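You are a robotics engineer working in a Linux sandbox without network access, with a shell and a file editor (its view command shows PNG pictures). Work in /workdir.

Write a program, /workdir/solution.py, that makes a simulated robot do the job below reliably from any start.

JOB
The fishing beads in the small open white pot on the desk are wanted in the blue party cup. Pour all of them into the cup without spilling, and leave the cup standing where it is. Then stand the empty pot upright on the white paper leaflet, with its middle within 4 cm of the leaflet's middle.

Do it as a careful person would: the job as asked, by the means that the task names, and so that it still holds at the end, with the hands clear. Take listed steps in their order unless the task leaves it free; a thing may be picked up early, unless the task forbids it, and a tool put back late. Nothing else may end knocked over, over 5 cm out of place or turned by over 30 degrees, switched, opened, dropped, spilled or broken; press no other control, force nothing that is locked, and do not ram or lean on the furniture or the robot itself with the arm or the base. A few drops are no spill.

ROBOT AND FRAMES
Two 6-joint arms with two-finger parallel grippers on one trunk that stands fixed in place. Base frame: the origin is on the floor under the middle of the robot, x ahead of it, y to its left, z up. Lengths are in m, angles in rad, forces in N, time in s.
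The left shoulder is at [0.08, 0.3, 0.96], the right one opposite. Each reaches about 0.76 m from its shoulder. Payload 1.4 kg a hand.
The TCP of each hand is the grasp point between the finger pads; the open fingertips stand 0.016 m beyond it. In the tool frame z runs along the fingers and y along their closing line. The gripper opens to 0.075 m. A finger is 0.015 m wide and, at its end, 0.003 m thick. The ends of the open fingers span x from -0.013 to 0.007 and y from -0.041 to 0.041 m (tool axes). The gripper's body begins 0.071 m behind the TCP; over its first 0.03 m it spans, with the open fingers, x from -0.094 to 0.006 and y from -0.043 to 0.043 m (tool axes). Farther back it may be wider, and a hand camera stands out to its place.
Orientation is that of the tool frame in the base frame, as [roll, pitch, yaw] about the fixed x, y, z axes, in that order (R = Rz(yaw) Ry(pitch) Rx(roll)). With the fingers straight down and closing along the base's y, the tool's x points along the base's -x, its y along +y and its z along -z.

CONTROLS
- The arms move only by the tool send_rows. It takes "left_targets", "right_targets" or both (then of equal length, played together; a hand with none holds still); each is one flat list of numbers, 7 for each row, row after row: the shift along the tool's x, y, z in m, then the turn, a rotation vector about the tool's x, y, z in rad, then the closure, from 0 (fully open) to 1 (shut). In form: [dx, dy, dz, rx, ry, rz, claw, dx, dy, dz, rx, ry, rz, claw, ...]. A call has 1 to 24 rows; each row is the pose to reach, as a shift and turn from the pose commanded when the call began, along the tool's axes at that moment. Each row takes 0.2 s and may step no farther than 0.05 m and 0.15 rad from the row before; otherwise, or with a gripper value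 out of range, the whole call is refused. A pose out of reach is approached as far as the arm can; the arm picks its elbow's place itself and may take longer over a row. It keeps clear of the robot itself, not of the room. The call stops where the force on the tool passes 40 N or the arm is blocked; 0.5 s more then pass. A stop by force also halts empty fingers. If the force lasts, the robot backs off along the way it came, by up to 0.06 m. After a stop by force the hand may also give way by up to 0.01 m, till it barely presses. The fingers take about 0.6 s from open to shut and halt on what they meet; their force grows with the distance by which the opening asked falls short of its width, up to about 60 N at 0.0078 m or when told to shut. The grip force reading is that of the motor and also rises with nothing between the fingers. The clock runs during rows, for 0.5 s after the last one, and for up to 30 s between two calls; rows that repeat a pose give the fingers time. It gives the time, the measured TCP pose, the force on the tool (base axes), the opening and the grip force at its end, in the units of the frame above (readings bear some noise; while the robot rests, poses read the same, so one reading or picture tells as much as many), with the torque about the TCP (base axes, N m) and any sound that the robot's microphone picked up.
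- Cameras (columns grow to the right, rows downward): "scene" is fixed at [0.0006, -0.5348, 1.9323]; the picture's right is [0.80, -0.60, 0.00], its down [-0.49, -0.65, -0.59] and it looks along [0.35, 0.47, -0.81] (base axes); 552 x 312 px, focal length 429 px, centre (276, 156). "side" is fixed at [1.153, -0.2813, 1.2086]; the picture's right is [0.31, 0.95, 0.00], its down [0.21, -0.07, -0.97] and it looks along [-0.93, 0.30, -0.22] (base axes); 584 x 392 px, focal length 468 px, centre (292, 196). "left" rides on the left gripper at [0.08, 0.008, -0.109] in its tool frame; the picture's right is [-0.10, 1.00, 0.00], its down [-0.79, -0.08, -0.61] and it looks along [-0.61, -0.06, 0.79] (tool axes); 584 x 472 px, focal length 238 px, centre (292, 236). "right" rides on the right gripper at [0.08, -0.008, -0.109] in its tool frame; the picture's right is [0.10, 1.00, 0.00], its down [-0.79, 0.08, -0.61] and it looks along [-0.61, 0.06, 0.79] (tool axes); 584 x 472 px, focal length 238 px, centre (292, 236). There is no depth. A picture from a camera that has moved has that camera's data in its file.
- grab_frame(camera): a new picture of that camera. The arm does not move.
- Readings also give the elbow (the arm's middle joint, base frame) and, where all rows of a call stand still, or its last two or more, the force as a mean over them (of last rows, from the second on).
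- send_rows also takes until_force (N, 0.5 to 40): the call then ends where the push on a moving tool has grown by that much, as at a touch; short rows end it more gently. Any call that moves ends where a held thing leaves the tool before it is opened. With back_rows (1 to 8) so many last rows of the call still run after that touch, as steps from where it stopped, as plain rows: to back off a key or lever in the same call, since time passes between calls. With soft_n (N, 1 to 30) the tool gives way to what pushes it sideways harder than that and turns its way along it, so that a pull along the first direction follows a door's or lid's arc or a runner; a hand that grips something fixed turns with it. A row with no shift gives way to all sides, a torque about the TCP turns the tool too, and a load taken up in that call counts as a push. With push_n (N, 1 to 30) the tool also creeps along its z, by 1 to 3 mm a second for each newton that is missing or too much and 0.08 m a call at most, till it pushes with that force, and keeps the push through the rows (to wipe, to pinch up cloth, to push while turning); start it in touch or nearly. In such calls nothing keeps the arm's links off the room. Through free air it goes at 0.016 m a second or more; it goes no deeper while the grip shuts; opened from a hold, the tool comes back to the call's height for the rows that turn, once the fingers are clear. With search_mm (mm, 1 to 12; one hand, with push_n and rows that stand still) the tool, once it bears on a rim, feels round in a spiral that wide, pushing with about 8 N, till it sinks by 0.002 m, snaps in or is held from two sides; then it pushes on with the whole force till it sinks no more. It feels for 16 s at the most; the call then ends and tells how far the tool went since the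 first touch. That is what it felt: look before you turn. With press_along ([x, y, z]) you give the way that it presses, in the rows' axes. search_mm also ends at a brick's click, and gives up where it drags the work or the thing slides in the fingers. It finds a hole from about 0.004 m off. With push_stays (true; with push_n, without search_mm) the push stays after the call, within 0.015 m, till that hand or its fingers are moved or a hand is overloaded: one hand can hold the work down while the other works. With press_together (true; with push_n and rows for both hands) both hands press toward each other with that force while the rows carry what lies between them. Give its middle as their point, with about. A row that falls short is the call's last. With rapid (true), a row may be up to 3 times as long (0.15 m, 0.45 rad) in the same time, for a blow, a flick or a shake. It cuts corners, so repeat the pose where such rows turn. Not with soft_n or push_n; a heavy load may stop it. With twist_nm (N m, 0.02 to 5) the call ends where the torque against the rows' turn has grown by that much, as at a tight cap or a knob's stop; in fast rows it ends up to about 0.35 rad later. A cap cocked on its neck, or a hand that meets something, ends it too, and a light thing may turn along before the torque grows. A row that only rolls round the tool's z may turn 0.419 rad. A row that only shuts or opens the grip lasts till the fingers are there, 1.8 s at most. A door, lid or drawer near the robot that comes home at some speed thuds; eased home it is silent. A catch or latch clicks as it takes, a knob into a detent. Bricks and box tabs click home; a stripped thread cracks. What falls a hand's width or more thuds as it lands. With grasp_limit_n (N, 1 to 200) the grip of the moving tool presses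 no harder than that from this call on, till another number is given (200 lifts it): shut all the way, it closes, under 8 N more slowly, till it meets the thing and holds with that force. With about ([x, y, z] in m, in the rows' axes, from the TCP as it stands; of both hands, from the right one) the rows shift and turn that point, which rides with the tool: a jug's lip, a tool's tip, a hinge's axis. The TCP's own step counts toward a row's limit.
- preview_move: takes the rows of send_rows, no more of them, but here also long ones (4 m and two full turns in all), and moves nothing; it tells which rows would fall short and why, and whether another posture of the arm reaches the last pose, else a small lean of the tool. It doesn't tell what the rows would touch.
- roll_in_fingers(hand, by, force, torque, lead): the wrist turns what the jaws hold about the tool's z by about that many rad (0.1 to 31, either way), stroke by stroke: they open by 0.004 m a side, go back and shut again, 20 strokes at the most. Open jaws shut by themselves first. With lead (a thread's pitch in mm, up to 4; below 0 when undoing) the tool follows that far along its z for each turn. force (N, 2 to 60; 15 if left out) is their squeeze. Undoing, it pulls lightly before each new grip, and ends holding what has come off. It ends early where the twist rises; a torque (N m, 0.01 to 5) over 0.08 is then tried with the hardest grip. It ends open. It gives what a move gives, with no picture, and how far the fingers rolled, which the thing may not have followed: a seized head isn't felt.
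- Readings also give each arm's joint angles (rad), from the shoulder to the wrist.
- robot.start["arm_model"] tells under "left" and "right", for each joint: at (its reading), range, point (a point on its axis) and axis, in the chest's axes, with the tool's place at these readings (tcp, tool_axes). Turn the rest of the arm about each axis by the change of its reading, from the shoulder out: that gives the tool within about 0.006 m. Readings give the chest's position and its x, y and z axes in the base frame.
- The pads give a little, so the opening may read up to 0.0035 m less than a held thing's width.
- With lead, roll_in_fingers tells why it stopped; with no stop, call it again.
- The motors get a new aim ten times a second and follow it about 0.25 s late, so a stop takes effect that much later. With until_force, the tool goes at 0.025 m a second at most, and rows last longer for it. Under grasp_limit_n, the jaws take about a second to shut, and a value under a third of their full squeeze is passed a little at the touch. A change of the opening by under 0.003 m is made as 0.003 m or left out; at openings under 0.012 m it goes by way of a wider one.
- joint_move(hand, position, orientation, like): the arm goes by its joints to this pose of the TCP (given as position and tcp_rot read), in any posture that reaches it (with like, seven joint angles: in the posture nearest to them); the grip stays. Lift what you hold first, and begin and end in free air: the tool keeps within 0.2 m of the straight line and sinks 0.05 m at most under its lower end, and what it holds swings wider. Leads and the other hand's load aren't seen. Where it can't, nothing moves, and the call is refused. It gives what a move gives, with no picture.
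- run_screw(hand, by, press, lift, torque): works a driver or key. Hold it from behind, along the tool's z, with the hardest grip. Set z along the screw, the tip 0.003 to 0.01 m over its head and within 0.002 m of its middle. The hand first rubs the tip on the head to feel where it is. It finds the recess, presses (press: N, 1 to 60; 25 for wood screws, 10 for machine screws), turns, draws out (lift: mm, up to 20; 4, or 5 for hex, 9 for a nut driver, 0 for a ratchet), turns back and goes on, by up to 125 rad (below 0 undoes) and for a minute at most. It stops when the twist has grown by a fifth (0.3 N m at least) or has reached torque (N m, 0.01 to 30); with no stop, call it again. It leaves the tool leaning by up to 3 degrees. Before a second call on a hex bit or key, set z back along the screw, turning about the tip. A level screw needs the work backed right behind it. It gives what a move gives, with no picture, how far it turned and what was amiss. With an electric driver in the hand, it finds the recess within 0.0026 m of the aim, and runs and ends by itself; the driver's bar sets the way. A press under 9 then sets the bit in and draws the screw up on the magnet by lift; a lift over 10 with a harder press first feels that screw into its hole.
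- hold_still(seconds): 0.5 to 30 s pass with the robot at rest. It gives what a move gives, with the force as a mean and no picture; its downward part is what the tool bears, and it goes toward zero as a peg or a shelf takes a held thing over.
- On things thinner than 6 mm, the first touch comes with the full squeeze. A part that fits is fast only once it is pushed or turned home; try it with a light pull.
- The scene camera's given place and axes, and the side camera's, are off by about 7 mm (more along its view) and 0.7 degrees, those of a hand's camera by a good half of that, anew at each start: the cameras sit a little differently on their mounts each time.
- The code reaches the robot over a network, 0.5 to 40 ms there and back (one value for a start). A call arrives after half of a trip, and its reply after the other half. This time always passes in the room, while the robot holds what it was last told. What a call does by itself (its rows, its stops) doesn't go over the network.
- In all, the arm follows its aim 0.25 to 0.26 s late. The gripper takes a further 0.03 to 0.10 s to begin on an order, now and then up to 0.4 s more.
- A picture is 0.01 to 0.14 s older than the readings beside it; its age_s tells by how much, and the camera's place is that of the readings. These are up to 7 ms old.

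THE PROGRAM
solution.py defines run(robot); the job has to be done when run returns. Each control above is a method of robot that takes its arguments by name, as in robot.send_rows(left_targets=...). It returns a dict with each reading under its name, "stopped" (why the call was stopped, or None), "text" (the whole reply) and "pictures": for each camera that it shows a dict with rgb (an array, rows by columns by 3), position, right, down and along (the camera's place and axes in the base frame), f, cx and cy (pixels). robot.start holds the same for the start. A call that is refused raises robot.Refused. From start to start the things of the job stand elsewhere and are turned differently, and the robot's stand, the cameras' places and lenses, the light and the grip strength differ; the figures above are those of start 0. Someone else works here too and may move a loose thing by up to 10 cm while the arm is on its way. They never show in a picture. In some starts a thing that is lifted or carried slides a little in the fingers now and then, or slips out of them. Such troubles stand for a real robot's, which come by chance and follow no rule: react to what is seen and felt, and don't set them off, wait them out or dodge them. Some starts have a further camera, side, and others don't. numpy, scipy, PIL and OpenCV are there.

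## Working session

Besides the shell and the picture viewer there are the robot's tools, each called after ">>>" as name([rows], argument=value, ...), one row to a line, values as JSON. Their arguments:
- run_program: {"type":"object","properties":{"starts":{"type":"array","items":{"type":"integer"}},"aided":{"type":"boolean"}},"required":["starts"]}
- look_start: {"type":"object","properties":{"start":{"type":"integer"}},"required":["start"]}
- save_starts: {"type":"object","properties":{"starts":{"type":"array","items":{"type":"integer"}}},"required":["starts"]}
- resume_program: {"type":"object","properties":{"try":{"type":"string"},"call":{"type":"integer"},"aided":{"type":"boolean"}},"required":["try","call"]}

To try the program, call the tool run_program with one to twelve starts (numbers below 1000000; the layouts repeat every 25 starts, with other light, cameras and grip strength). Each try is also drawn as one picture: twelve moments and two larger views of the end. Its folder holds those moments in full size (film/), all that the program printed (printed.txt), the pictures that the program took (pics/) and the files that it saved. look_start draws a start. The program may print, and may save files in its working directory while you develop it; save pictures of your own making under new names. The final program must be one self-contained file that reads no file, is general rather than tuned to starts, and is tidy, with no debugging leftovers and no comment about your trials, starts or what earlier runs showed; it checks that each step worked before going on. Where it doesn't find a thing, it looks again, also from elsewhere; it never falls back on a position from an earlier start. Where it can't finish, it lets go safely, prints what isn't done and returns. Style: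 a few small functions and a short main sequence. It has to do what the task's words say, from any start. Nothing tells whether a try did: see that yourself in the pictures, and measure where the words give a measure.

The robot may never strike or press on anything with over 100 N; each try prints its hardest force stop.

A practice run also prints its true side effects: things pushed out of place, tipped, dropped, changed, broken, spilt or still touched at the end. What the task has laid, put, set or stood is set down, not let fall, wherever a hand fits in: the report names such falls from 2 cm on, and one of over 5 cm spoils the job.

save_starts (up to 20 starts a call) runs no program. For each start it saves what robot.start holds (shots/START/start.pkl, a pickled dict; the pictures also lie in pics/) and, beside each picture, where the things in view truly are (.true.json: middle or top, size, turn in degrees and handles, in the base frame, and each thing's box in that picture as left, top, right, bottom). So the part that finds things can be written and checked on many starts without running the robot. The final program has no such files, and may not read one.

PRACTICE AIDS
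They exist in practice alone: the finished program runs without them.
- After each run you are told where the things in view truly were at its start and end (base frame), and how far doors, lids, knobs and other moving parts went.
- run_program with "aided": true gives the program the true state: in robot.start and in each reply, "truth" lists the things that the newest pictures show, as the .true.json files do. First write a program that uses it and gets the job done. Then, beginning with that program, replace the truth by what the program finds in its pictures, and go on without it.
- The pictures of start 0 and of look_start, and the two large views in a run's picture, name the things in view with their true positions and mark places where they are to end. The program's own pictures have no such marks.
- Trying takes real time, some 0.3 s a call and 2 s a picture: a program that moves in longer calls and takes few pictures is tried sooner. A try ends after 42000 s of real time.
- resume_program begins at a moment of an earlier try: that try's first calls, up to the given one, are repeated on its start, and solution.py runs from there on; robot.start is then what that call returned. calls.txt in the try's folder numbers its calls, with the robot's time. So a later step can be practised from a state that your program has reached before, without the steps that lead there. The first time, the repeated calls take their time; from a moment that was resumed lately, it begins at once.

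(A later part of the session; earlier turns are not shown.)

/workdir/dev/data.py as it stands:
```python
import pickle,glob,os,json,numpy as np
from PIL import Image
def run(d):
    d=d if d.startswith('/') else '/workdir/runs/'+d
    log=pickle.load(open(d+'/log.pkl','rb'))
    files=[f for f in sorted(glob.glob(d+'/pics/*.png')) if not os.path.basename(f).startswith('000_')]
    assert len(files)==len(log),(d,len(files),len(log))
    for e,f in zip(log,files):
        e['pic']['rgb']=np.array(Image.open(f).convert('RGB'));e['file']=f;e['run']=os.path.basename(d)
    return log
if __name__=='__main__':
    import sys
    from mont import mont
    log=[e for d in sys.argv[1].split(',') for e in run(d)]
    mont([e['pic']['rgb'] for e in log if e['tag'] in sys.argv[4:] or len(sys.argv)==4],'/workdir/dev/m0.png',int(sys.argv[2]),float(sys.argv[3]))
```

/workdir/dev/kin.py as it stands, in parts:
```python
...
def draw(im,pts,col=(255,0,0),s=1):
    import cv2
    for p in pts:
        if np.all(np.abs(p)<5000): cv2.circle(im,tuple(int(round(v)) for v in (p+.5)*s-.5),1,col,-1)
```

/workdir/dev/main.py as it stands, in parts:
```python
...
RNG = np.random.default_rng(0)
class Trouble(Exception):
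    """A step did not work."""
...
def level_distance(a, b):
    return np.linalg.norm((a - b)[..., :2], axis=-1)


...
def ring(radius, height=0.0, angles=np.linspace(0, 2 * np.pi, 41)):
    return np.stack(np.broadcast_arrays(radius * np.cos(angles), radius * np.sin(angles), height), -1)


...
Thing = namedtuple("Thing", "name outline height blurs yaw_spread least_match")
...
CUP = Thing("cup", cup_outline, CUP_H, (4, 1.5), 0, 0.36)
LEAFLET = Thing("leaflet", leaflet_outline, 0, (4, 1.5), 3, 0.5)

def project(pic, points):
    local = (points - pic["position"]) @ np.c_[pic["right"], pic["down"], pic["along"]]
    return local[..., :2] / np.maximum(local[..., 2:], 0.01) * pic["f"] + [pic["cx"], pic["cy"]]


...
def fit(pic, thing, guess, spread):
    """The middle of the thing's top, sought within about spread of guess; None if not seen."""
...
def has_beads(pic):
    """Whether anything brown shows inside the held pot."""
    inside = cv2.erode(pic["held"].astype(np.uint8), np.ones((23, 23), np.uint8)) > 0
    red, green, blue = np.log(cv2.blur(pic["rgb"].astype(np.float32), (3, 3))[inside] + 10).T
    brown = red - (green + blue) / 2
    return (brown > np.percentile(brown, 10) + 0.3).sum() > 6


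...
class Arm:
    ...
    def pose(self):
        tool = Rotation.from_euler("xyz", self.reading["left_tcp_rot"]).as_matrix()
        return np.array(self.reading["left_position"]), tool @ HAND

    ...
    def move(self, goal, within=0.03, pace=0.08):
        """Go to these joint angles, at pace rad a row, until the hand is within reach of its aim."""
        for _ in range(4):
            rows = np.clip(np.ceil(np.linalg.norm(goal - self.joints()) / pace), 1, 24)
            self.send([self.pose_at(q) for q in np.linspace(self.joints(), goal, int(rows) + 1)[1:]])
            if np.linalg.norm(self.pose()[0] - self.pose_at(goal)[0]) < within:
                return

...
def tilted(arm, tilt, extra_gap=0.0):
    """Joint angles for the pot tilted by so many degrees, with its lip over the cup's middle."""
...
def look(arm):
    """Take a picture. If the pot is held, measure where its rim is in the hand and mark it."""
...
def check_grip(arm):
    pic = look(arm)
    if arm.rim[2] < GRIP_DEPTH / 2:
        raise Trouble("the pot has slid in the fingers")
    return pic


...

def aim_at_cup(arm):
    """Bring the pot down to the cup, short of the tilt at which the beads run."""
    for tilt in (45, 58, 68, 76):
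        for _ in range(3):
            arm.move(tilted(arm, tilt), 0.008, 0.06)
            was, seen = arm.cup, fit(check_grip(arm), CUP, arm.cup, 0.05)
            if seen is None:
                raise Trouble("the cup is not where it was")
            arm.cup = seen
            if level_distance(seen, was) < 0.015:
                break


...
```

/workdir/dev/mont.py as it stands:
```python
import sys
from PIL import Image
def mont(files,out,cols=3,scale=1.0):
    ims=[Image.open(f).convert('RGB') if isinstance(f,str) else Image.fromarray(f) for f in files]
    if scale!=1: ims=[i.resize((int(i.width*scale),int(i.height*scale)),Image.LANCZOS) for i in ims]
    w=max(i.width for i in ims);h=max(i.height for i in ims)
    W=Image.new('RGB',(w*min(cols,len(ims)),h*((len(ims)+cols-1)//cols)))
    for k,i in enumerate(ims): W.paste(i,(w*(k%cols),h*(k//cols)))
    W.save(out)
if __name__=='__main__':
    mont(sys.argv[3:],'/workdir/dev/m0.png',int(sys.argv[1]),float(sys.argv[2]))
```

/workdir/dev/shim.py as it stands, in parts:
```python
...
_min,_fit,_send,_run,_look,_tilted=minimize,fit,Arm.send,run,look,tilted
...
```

View /workdir/dev/m0.png

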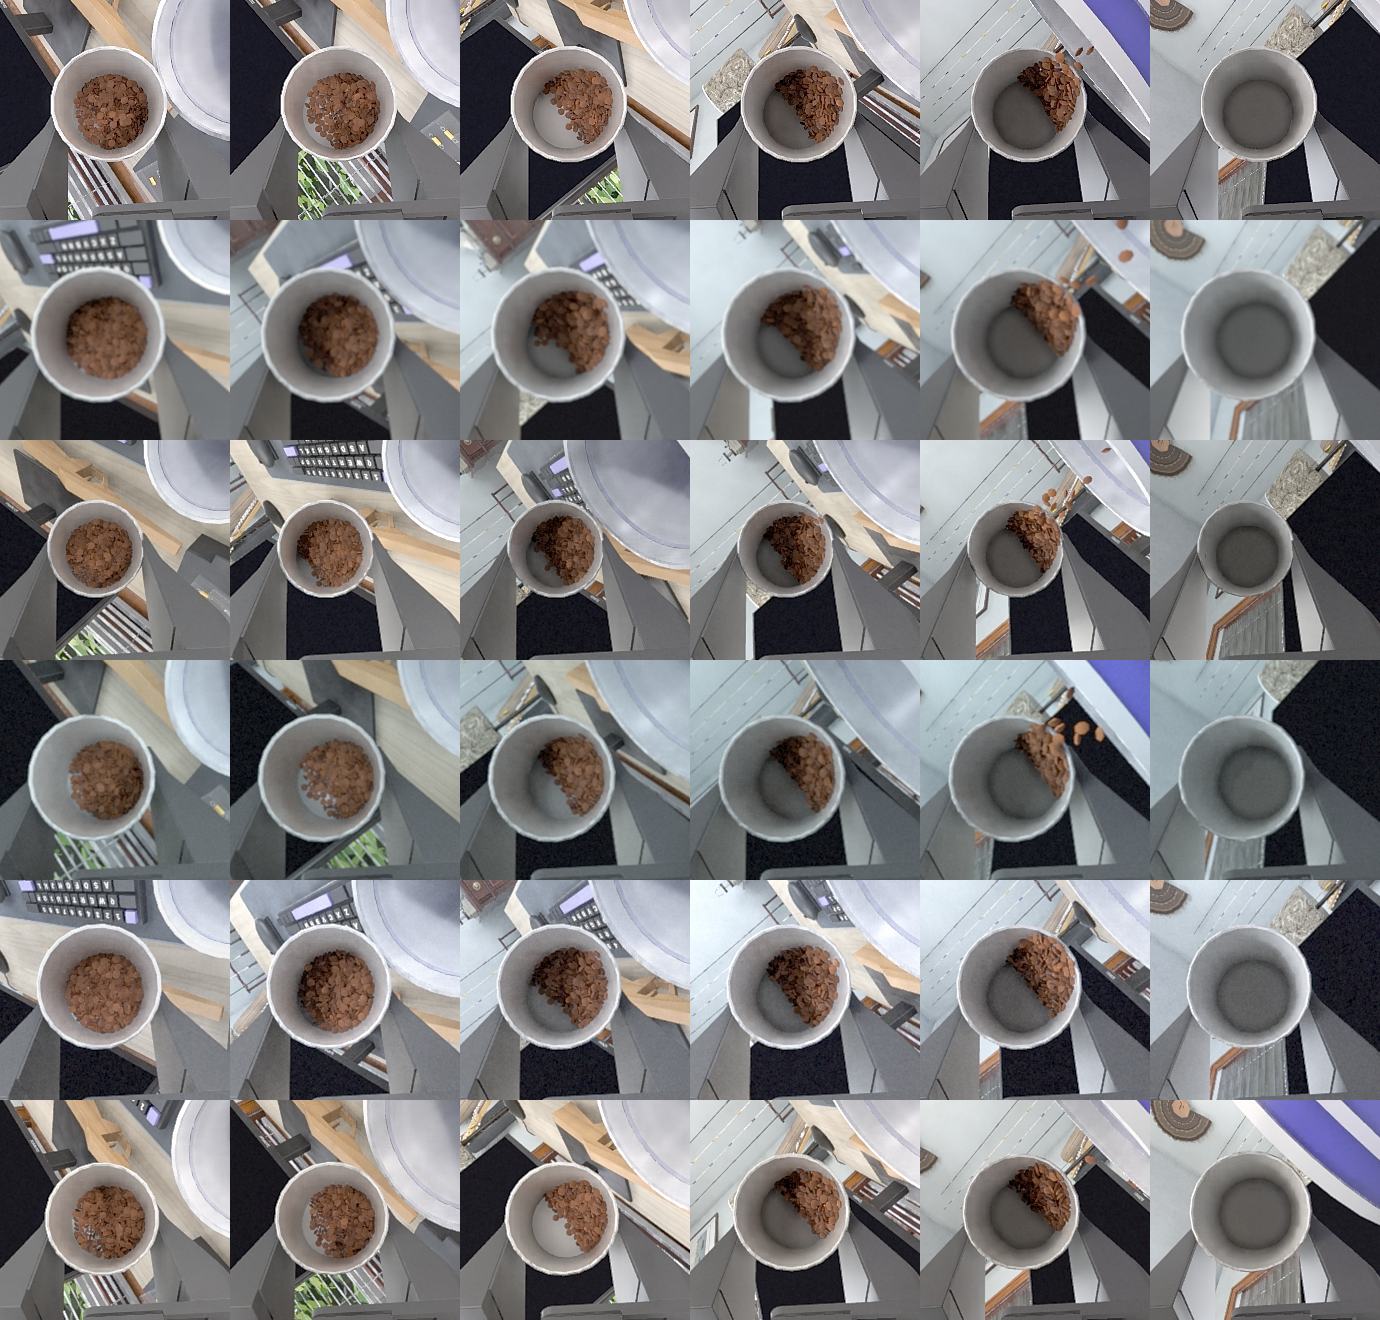

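```bash
cd /workdir/dev; cat > e11.py <<'E'
import data,glob,numpy as np,main as M,kin,cv2
from mont import mont
last=[0];_min=M.minimize
def mini(*a,**k):
    r=_min(*a,**k);last[0]=-r.fun;return r
M.minimize=mini
class R: pass
ims=[]
for d in sorted(glob.glob('/workdir/runs/00[67]*')):
    s=d[-8:]
    for e in data.run(d):
        if e['cam']!='left' or e['tag'] not in('tau74','tau86','tau98','tau110'):continue
        arm=R();arm.robot=R();arm.robot.grab_frame=lambda camera:{'pictures':{'left':e['pic']}};arm.pose=lambda:(e['pose'][0],e['pose'][1]@M.HAND)
        arm.rim=np.array([0,0,.026]);pic=M.look(arm);p,Rr=arm.pose()
        nominal=p+Rr@(arm.rim-[0,0,.03]);off=np.array(e['truth']['bead pot']['centre'])-nominal
        c=np.array(e['truth']['blue party cup']['centre'])+[0,0,.059]-off
        f=M.fit(pic,M.CUP._replace(least_match=0),c+M.RNG.normal(size=3)*.006,.015)
        s+=f" | {e['tag'][3:]} h{(pic['position'][2]-c[2])*1000:3.0f} q{last[0]:.2f} {((f-c)*1000).round().astype(int)}".ljust(34)
        im=pic['rgb'].copy();kin.draw(im,M.project(pic,f+M.ring(.0505)));ims.append(im)
    print(s)
mont(ims[-16:],'m0.png',4,.58)
E
python3 e11.py
```

```text
_start14 | 74 h119 q0.45 [ 6 -5  4]        | 86 h 75 q0.35 [ 6 -3  1]        | 98 h 36 q0.29 [ 0 -3  1]        | 110 h 33 q0.36 [ 7 17 20]      
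_start22 | 74 h 99 q0.56 [-3 -4  3]        | 86 h 73 q0.66 [-4 -2  4]        | 98 h 58 q0.40 [-6 -1  4]        | 110 h 13 q0.46 [ 5 -1  3]      
6_start3 | 74 h 88 q0.45 [0 5 4]           | 86 h 58 q0.54 [-1  4  3]        | 98 h 42 q0.52 [-1  4  2]        | 110 h 20 q0.45 [15 27  7]      
7_start1 | 74 h108 q0.61 [1 1 1]           | 86 h 90 q0.63 [2 2 1]           | 98 h 44 q0.52 [1 1 1]           | 110 h  5 q0.46 [  6   0 -11]   
_start10 | 74 h 85 q0.43 [-2  0  1]        | 86 h 64 q0.45 [-1  1  2]        | 98 h 44 q0.44 [3 0 3]           | 110 h 21 q0.43 [3 0 3]         
_start11 | 74 h121 q0.71 [ 2 -3  2]        | 86 h 61 q0.65 [-1 -1  1]        | 98 h 45 q0.69 [ 0 -1  1]        | 110 h 18 q0.52 [ 2 -2  3]      
_start15 | 74 h109 q0.48 [-5  5  5]        | 86 h 58 q0.51 [-2  3  3]        | 98 h 29 q0.55 [-2  3  3]        | 110 h  9 q0.56 [9 3 2]         
_start21 | 74 h 90 q0.58 [3 1 0]           | 86 h 68 q0.52 [3 0 0]           | 98 h 44 q0.46 [3 0 0]           | 110 h 21 q0.42 [11  7  8]      
7_start5 | 74 h 91 q0.64 [ 0 -3  4]        | 86 h 73 q0.76 [-1 -3  3]        | 98 h 47 q0.62 [-2 -3  2]        | 110 h 13 q0.44 [48 36  4]      
7_start6 | 74 h101 q0.57 [1 1 2]           | 86 h 71 q0.43 [1 0 2]           | 98 h 25 q0.48 [0 1 1]           | 110 h 19 q0.42 [ 13 -13   7]   
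7_start9 | 74 h103 q0.66 [0 1 3]           | 86 h 56 q0.58 [1 0 1]           | 98 h 36 q0.61 [1 1 3]           | 110 h 19 q0.47 [27  0  6]      
```

View /workdir/dev/m0.png

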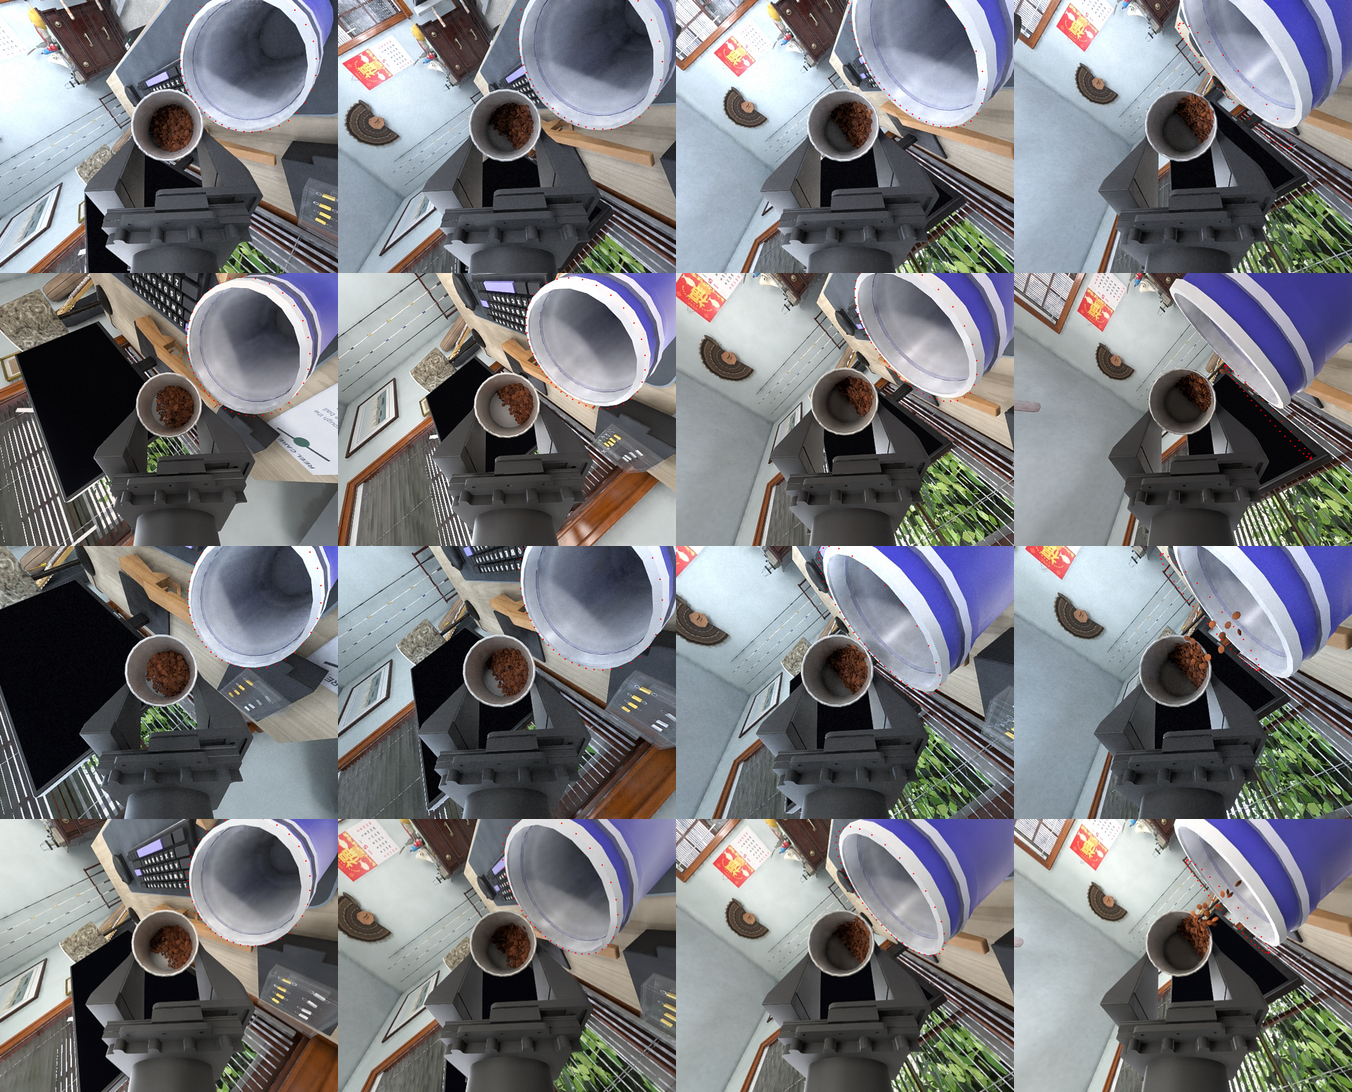

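```bash
cd /workdir/dev; python3 - <<'E'
import data,glob,numpy as np,re,json
from PIL import Image
from mont import mont
ims=[e['pic']['rgb'] for e in data.run('006_start14') if e['cam']=='left' and e['tag'] in('tau74','tau86','tau98')]
c=[]
for d in sorted(glob.glob('/workdir/runs/0[01][890]*')):
    L=open(d+'/log.txt').read()
    f=[x for x in sorted(glob.glob(d+'/pics/*_left.png')) if '/000_' not in x]
    for m in re.finditer(r'pic(\d+) fit cup (None|\[[-\d ]+\]) q([-\d.]+)',L): c.append((float(m[3]),f[int(m[1])-1]))
c.sort();print(c[:8])
ims+=[np.array(Image.open(f).convert('RGB')) for _,f in c[:5]]
mont([i[:330,200:] for i in ims],'m0.png',4,.9)
E
```

```text
[(0.35, '/workdir/runs/008_start100/pics/065_left.png'), (0.42, '/workdir/runs/010_start139/pics/040_left.png'), (0.43, '/workdir/runs/008_start100/pics/063_left.png'), (0.44, '/workdir/runs/010_start113/pics/035_left.png'), (0.45, '/workdir/runs/010_start118/pics/036_left.png'), (0.45, '/workdir/runs/010_start124/pics/034_left.png'), (0.46, '/workdir/runs/009_start108/pics/072_left.png'), (0.47, '/workdir/runs/010_start139/pics/035_left.png')]
```

View /workdir/dev/m0.png

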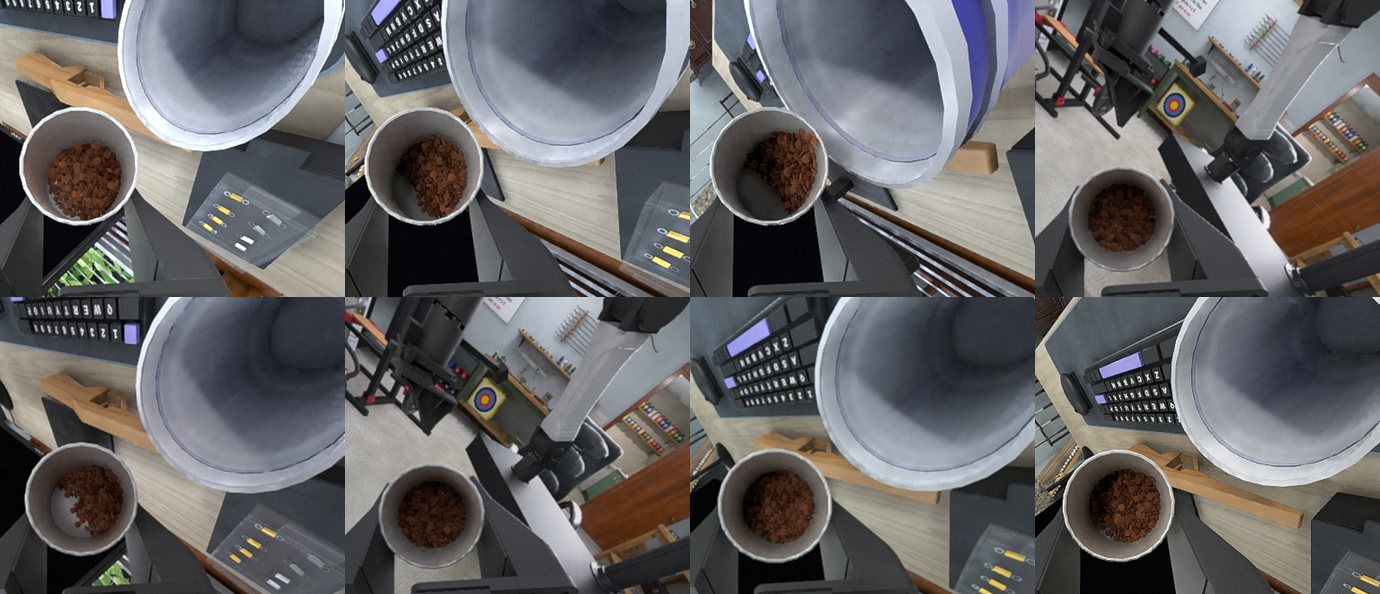

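```bash
cd /workdir; grep -n -B22 -A8 'the cup is not where' runs/008_start100/log.txt | cut -c1-150; diff <(sed '/dev shim/,$d' runs/008_start100/solution.py) dev/main.py
```

```text
72-## pour
73-  tilt 25
74-  send8 t53 at[468 30 1001] e[0 0 10] r[0 -2 0] tau23 q[27 80 96 147 72 199] F[-8 0 -2] o54  
75-  tilt 45
76-  send7 t56 at[469 9 998] e[1 -2 2] r[0 0 0] tau45 q[27 90 105 145 34 201] F[-1 -1 0] o53  
77-    true pot[453 11 982]44 cup[585 7 822]0 leaflet[541 152 761]0
78-    pic17 fit pot [-6 -2 21] q0.77 
79-    pic17 fit cup [591 3 888] q0.60 err[6 -4 7]
80-  tilt 58
81-  send10 t59 at[516 -8 964] e[-2 1 -2] r[1 1 0] tau55 q[28 124 68 148 11 199] F[-7 0 1] o53  
82-    true pot[497 -7 948]54 cup[585 7 822]0 leaflet[541 152 761]0
83-    pic18 fit pot [-6 -2 22] q0.63 
84-    pic18 fit cup [598 5 893] q0.43 err[13 -2 12]
85-  tilt 68
86-  send2 t61 at[514 -3 941] e[-2 -4 0] r[-1 -2 0] tau56 q[27 123 80 139 10 200] F[-11 0 1] o53  
87-    true pot[494 -4 926]55 cup[585 7 822]0 leaflet[541 152 761]0
88-    pic19 fit pot [-6 -2 22] q0.62 
89-    pic19 fit cup None q0.35 
90-  tilt 50
91-  send4 t63 at[532 -11 1013] e[7 1 -8] r[0 2 1] tau51 q[28 123 51 143 10 204] F[-6 0 -1] o53  
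92-  tilt 25
93-  send14 t67 at[595 34 1029] e[-1 3 0] r[-1 2 0] tau23 q[26 95 55 110 104 182] F[11 -2 2] o53  
94:!! pour: the cup is not where it was
95-## let_go
96-## set_down
97-  send10 t69 at[445 12 966] e[7 2 -4] r[1 -1 1] tau2 q[35 69 121 115 90 169] F[9 -2 0] o53  
98-  send5 t71 at[437 9 849] e[-1 -1 8] r[0 -1 0] tau1 q[36 92 130 95 87 152] F[5 -1 0] o53  
99-  send2 t72 at[435 10 815] e[-3 0 0] r[0 0 0] tau0 q[36 100 129 91 87 150] F[-6 2 0] o53  
100-  send2 t72 at[435 9 810] e[1 0 0] r[0 0 0] tau0 q[36 101 129 89 87 150] F[-2 0 1] o53  
101-  send2 t73 at[435 9 807] e[0 0 2] r[0 0 0] tau0 q[36 101 129 89 87 150] F[-6 1 2] o53  
102-  send2 t74 at[436 8 807] e[1 -1 5] r[0 0 0] tau0 q[36 102 129 88 87 150] F[-5 2 2] o53  
7a8
> from contextlib import suppress
20,21c21,24
< HAND_CORNERS = np.array([[-0.03, 0.067], [-0.03, -0.067], [-0.12, 0.05], [-0.12, -0.05]])
< SIDEWAYS = np.array([0.3, 1.0, 1.2, 0.9, 0.9, 1.6])
---
> HAND_BORDER = np.array([[-0.03, -0.067], [-0.12, -0.067], [-0.03, 0.067], [-0.06, 0.067], [-0.09, 0.067],
>                         [-0.12, 0.095], [-0.15, 0.1], [-0.18, 0.095]])
> POSTURES = {0: (0.3, 1.0, 1.2, 0.8, 0.9, 1.75), 45: (0.4, 1.0, 0.6, 0.8, 1.4, 1.75),
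>             90: (0.4, 1.05, 0.9, 0.1, 1.25, 0.95), 130: (0.4, 0.95, 1.5, -1.1, 1.15, 0.8)}
169,170c172,173
<     def solve(self, miss, near):
<         """The joint angles that make miss(p, R) least, clear of their limits and a straight elbow."""
---
>     def solve(self, miss, tilt):
>         """The joint angles that make miss(p, R) least, near the posture that suits the pot's tilt."""
174a178
>         near = np.array([np.interp(tilt, list(POSTURES), angles) for angles in zip(*POSTURES.values())])
177c181
<         return least_squares(cost, np.clip(near, low + 1e-3, high - 1e-3), bounds=(low, high), xtol=1e-4).x
---
>         return least_squares(cost, near, bounds=(low, high), xtol=1e-4).x
208,210c212,214
<         corners = p + HAND_CORNERS @ R.T[:2]
<         crowding = [] if arm.cup is None else np.maximum(0, CUP_R + 0.035 - level_distance(corners, arm.cup))
<         return np.r_[p - place, 0.3 * (R[:, 2] - UP), 0.2 * np.array(crowding)]
---
>         border = p + HAND_BORDER @ R.T[:2]
>         crowding = [] if arm.cup is None else np.maximum(0, CUP_R + 0.05 - level_distance(border, arm.cup))
>         return np.r_[p - place, 0.3 * (R[:, 2] - UP), 0.1 * np.array(crowding)]
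212c216
<     return arm.solve(miss, SIDEWAYS)
---
>     return arm.solve(miss, 0)
226c230
<     gap = np.interp(tilt, [0, 45, 60, 75, 90, 110, 130], [0.13, 0.11, 0.067, 0.04, 0.025, 0.022, 0.028])
---
>     gap = np.interp(tilt, [0, 45, 60, 75, 90], [0.13, 0.11, 0.067, 0.042, 0.03])
230c234,237
<     return arm.solve(miss, arm.joints())
---
>     joints = arm.solve(miss, tilt)
>     if tilt > 75 and not extra_gap and np.linalg.norm(miss(*arm.pose_at(joints))[:3]) > 0.012:
>         raise Trouble("the cup is out of reach")
>     return joints
238c245
<             if max(here[2], stop[2]) < CRUISE_Z - 0.02 or stop[2] < CRUISE_Z - 0.02:
---
>             if stop[2] < CRUISE_Z - 0.02:
347,348c354,355
<     travel(arm, place + 0.04 * UP, 0.01)
<     travel(arm, place + 0.015 * UP, 0.01)
---
>     for height in (0.05, 0.025):
>         travel(arm, place + height * UP, 0.01)
350c357
<     while len(heights) < 13:
---
>     while len(heights) < 15:
353c360
<         if len(heights) > 3 and heights[-4] - heights[-1] < 0.003 and heights[-1] < place[2] + 0.01:
---
>         if len(heights) > 3 and heights[-4] - heights[-1] < 0.003 and heights[-1] < place[2] + 0.018:
376,382c383,386
<     """Put a held pot back where it was taken from, and leave the hand open and clear."""
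<     try:
<         if holding(arm):
<             set_down(arm, arm.taken_from)
<     except (Trouble, arm.robot.Refused) as why:
<         print("While putting the pot back:", why)
<     if arm.closure:
---
>     """Put a held pot back where it was taken from, and raise the open hand."""
>     if holding(arm):
>         set_down(arm, arm.taken_from)
>     elif arm.closure:
383a388
>     travel(arm, np.r_[arm.pose()[0][:2], CRUISE_Z])
390a396
>             let_go(arm)
399c405,406
<             let_go(arm)
---
>     with suppress(Trouble, robot.Refused):
>         let_go(arm)
401,402d407
< 
< 
```

```bash
cd /workdir/dev; cat > place.py <<'E'
import glob,re,sys,numpy as np
V=lambda s:np.array(s.split(),int)
for d in sorted(sum([glob.glob(f'/workdir/runs/{p}*') for p in sys.argv[1:]],[])):
    L=open(d+'/log.txt').read();t=L[L.rfind('## stand_on'):]
    lf=[V(x) for x in re.findall(r'fit leaflet \[([-\d ]+)\]',t)];p=V(re.findall(r'fit pot \[([-\d ]+)\]',t)[-1])
    tp,tl=V(re.findall(r'pot\[([-\d ]+)\]',t)[-1]),V(re.findall(r'leaflet\[([-\d ]+)\]',t)[-1])
    print(d[-8:],'true',(tp-tl)[:2],'measured',(p-lf[-1])[:2],'leaflet err',lf[0]-tl,'pot-aim',(tp-lf[0])[:2],'look y',re.findall(r'at\[\d+ (\d+)',t)[-1])
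E
python3 place.py 008 009 010
cat > e12.py <<'E'
import data,glob,numpy as np,main as M,kin,cv2
from multiprocessing import Pool
last=[0];_min=M.minimize
def mini(*a,**k):
    r=_min(*a,**k);last[0]=-r.fun;return r
M.minimize=mini
class R: pass
def one(d):
    s=d[-8:]
    for e in data.run(d):
        if e['cam']!='left' or e['tag'] not in('tau45','tau62','tau74','tau86','tau98'):continue
        arm=R();arm.robot=R();arm.robot.grab_frame=lambda camera:{'pictures':{'left':e['pic']}};arm.pose=lambda:(e['pose'][0],e['pose'][1]@M.HAND)
        arm.rim=np.array([0,0,.026]);pic=M.look(arm);p,Rr=arm.pose()
        nominal=p+Rr@(arm.rim-[0,0,.03]);off=np.array(e['truth']['bead pot']['centre'])-nominal
        c=np.array(e['truth']['blue party cup']['centre'])+[0,0,.059]-off
        s+=' |'+e['tag'][3:]
        for r in(0.01,.1,.1):
            a=M.RNG.uniform(0,6.28)
            f=M.fit(pic,M.CUP._replace(least_match=0),c+r*np.array([np.cos(a),np.sin(a),0]),.05)
            s+=f" {last[0]*100:.0f}/{M.level_distance(f,c)*1000:.0f}".ljust(7)
    return s
print('\n'.join(Pool(2).map(one,sorted(glob.glob('/workdir/runs/00[67]*')))))
E
python3 e12.py
```

```text
start100 true [ -2 -12] measured [-2 -8] leaflet err [ -5 -12  11] pot-aim [3 0] look y 250
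start114 true [12 16] measured [ 4 17] leaflet err [13 11  0] pot-aim [-1  5] look y 250
start100 true [ -3 -12] measured [-3 -6] leaflet err [ -6 -12  12] pot-aim [3 0] look y 250
start101 true [6 1] measured [ 1 -1] leaflet err [-2  0  4] pot-aim [8 1] look y 250
start102 true [-6  1] measured [-4  6] leaflet err [2 5 0] pot-aim [-8 -4] look y 351
start103 true [-19  -4] measured [-16   0] leaflet err [-18  -7 -11] pot-aim [-1  3] look y 352
start104 true [ 6 15] measured [ 4 14] leaflet err [ 1 10 -5] pot-aim [5 5] look y 250
start105 true [-3  5] measured [-2  7] leaflet err [-1 11 -4] pot-aim [-2 -6] look y 250
start106 true [11 -2] measured [5 2] leaflet err [ 6 -4  0] pot-aim [5 2] look y 252
start107 true [0 1] measured [-3  7] leaflet err [-3  2 -3] pot-aim [ 3 -1] look y 251
start108 true [6 0] measured [1 5] leaflet err [ 7 -3 12] pot-aim [-1  3] look y 250
start109 true [0 8] measured [-2 10] leaflet err [ -2   3 -11] pot-aim [2 5] look y 251
start110 true [-1 -1] measured [-2  5] leaflet err [-1  4  2] pot-aim [ 0 -5] look y 353
start113 true [9 4] measured [6 5] leaflet err [ 3 -1  4] pot-aim [6 5] look y 248
start117 true [-12  -4] measured [-11   1] leaflet err [-6 -6  2] pot-aim [-6  2] look y 249
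start118 true [-2 -8] measured [-3 -4] leaflet err [-3 -4 14] pot-aim [ 1 -4] look y 249
start119 true [-9 -4] measured [-9  3] leaflet err [-7 -6  1] pot-aim [-2  2] look y 250
start120 true [0 2] measured [-4  7] leaflet err [-4 -2 -9] pot-aim [4 4] look y 247
start121 true [5 7] measured [ 0 16] leaflet err [  6   6 -13] pot-aim [-1  1] look y 350
start124 true [2 6] measured [1 4] leaflet err [ -2   5 -17] pot-aim [4 1] look y 352
start133 true [12 -8] measured [ 6 -4] leaflet err [10 -7 20] pot-aim [ 2 -1] look y 249
start139 true [16 16] measured [ 8 16] leaflet err [ 14  12 -10] pot-aim [2 4] look y 250
_start14 |45 75/9   61/10  73/10  |62 57/8   55/8   51/8   |74 45/8   42/8   43/8   |86 34/5   34/174 35/169 |98 32/92  37/101 39/103
_start22 |45 78/6   71/6   76/5   |62 58/5   57/5   56/5   |74 56/4   55/4   55/4   |86 66/5   65/5   44/1   |98 39/2   36/180 41/171
6_start3 |45 64/11  63/11  63/10  |62 54/9   52/8   52/9   |74 46/5   44/5   44/5   |86 54/4   41/4   36/2   |98 52/4   50/5   50/184
7_start1 |45 76/5   75/5   73/5   |62 53/3   57/3   56/2   |74 63/3   62/3   60/2   |86 63/3   62/2   62/2   |98 51/2   50/160 48/94 
_start10 |45 62/2   61/2   61/1   |62 56/1   53/1   55/1   |74 43/2   42/2   42/2   |86 46/1   44/1   40/2   |98 44/3   41/4   36/122
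_start11 |45 81/6   65/6   77/6   |62 79/4   76/5   71/4   |74 71/4   69/4   69/4   |86 65/1   64/1   64/1   |98 69/2   47/3   67/2  
_start15 |45 82/9   80/9   81/9   |62 62/7   61/7   60/7   |74 49/7   47/7   47/7   |86 51/3   49/3   34/8   |98 55/4   53/4   46/167
_start21 |45 63/4   61/4   62/4   |62 70/6   55/6   55/6   |74 58/3   57/3   57/3   |86 52/3   51/3   50/3   |98 41/6   40/6   45/4  
7_start5 |45 80/4   77/4   78/4   |62 67/4   66/3   54/3   |74 63/2   63/2   62/2   |86 76/3   75/3   75/3   |98 63/4   61/4   61/4  
7_start6 |45 76/2   72/2   67/3   |62 68/2   66/1   58/2   |74 57/1   55/1   55/1   |86 42/3   41/0   33/4   |98 47/1   45/1   41/116
7_start9 |45 77/3   76/3   74/2   |62 59/2   56/3   63/2   |74 66/1   64/1   65/1   |86 58/1   54/1   56/1   |98 61/1   60/1   60/1  
```

```bash
cd /workdir/dev; python3 - <<'E'
s=open('main.py').read()
old=s[s.index("def aim_at_cup(arm):"):s.index("        for _ in range(4):\n            if not has_beads")]
new='''def aim_at_cup(arm, tilt):
    """Tilt the pot this far, with its lip over the cup where the camera now sees it."""
    cup, spread = (CUP, 0.05) if tilt < 80 else (CUP_CLOSE_UP, 0.01)
    for _ in range(3):
        arm.move(tilted(arm, tilt), 0.008, 0.06)
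        was, seen = arm.cup, fit(check_grip(arm), cup, arm.cup, spread)
        if seen is None:
            raise Trouble("the cup is not where it was")
        arm.cup = seen
        if level_distance(seen, was) < 0.015:
            return


def pour(arm):
    try:
        arm.move(tilted(arm, 25))
        for tilt in (45, 58, 68, 76, 86, 96):
            aim_at_cup(arm, tilt)
        for tilt in range(100, 129, 4):
            arm.move(tilted(arm, tilt), 0.007, 0.03)
'''
s=s.replace(old,new)
s=s.replace('''LEAFLET = Thing(''','''CUP_CLOSE_UP = CUP._replace(least_match=0.25)
LEAFLET = Thing(''')
s=s.replace("np.percentile(brown, 10)","np.percentile(brown, 30)")
open('main.py','w').write(s)
E
cat > e13.py <<'E'
import data,glob,numpy as np,main as M,cv2,collections
class R: pass
out=collections.defaultdict(list)
for d in sorted(glob.glob('/workdir/runs/00[67]*')):
    for e in data.run(d):
        if e['cam']!='left' or not e['tag'].startswith('tau'):continue
        arm=R();arm.robot=R();arm.robot.grab_frame=lambda camera:{'pictures':{'left':e['pic']}};arm.pose=lambda:(e['pose'][0],e['pose'][1]@M.HAND)
        arm.rim=np.array([0,0,.026]);pic=M.look(arm)
        out[e['tag']].append(int(M.has_beads(pic)))
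print(dict(out))
E
python3 e13.py
cd ..; cat dev/main.py dev/shim.py > solution.py; python3 -c "import solution"
```

```text
{'tau45': [1, 1, 1, 1, 1, 1, 1, 1, 1, 1, 1], 'tau62': [1, 1, 1, 1, 1, 1, 1, 1, 1, 1, 1], 'tau74': [1, 1, 1, 1, 1, 1, 1, 1, 1, 1, 1], 'tau86': [1, 1, 1, 1, 1, 1, 1, 1, 1, 1, 1], 'tau98': [1, 1, 1, 1, 1, 1, 1, 1, 1, 1, 1], 'tau110': [1, 1, 1, 1, 1, 1, 1, 1, 1, 1, 1], 'tau125': [0, 0, 0, 0, 0, 0, 0, 0, 0, 0, 0]}
```

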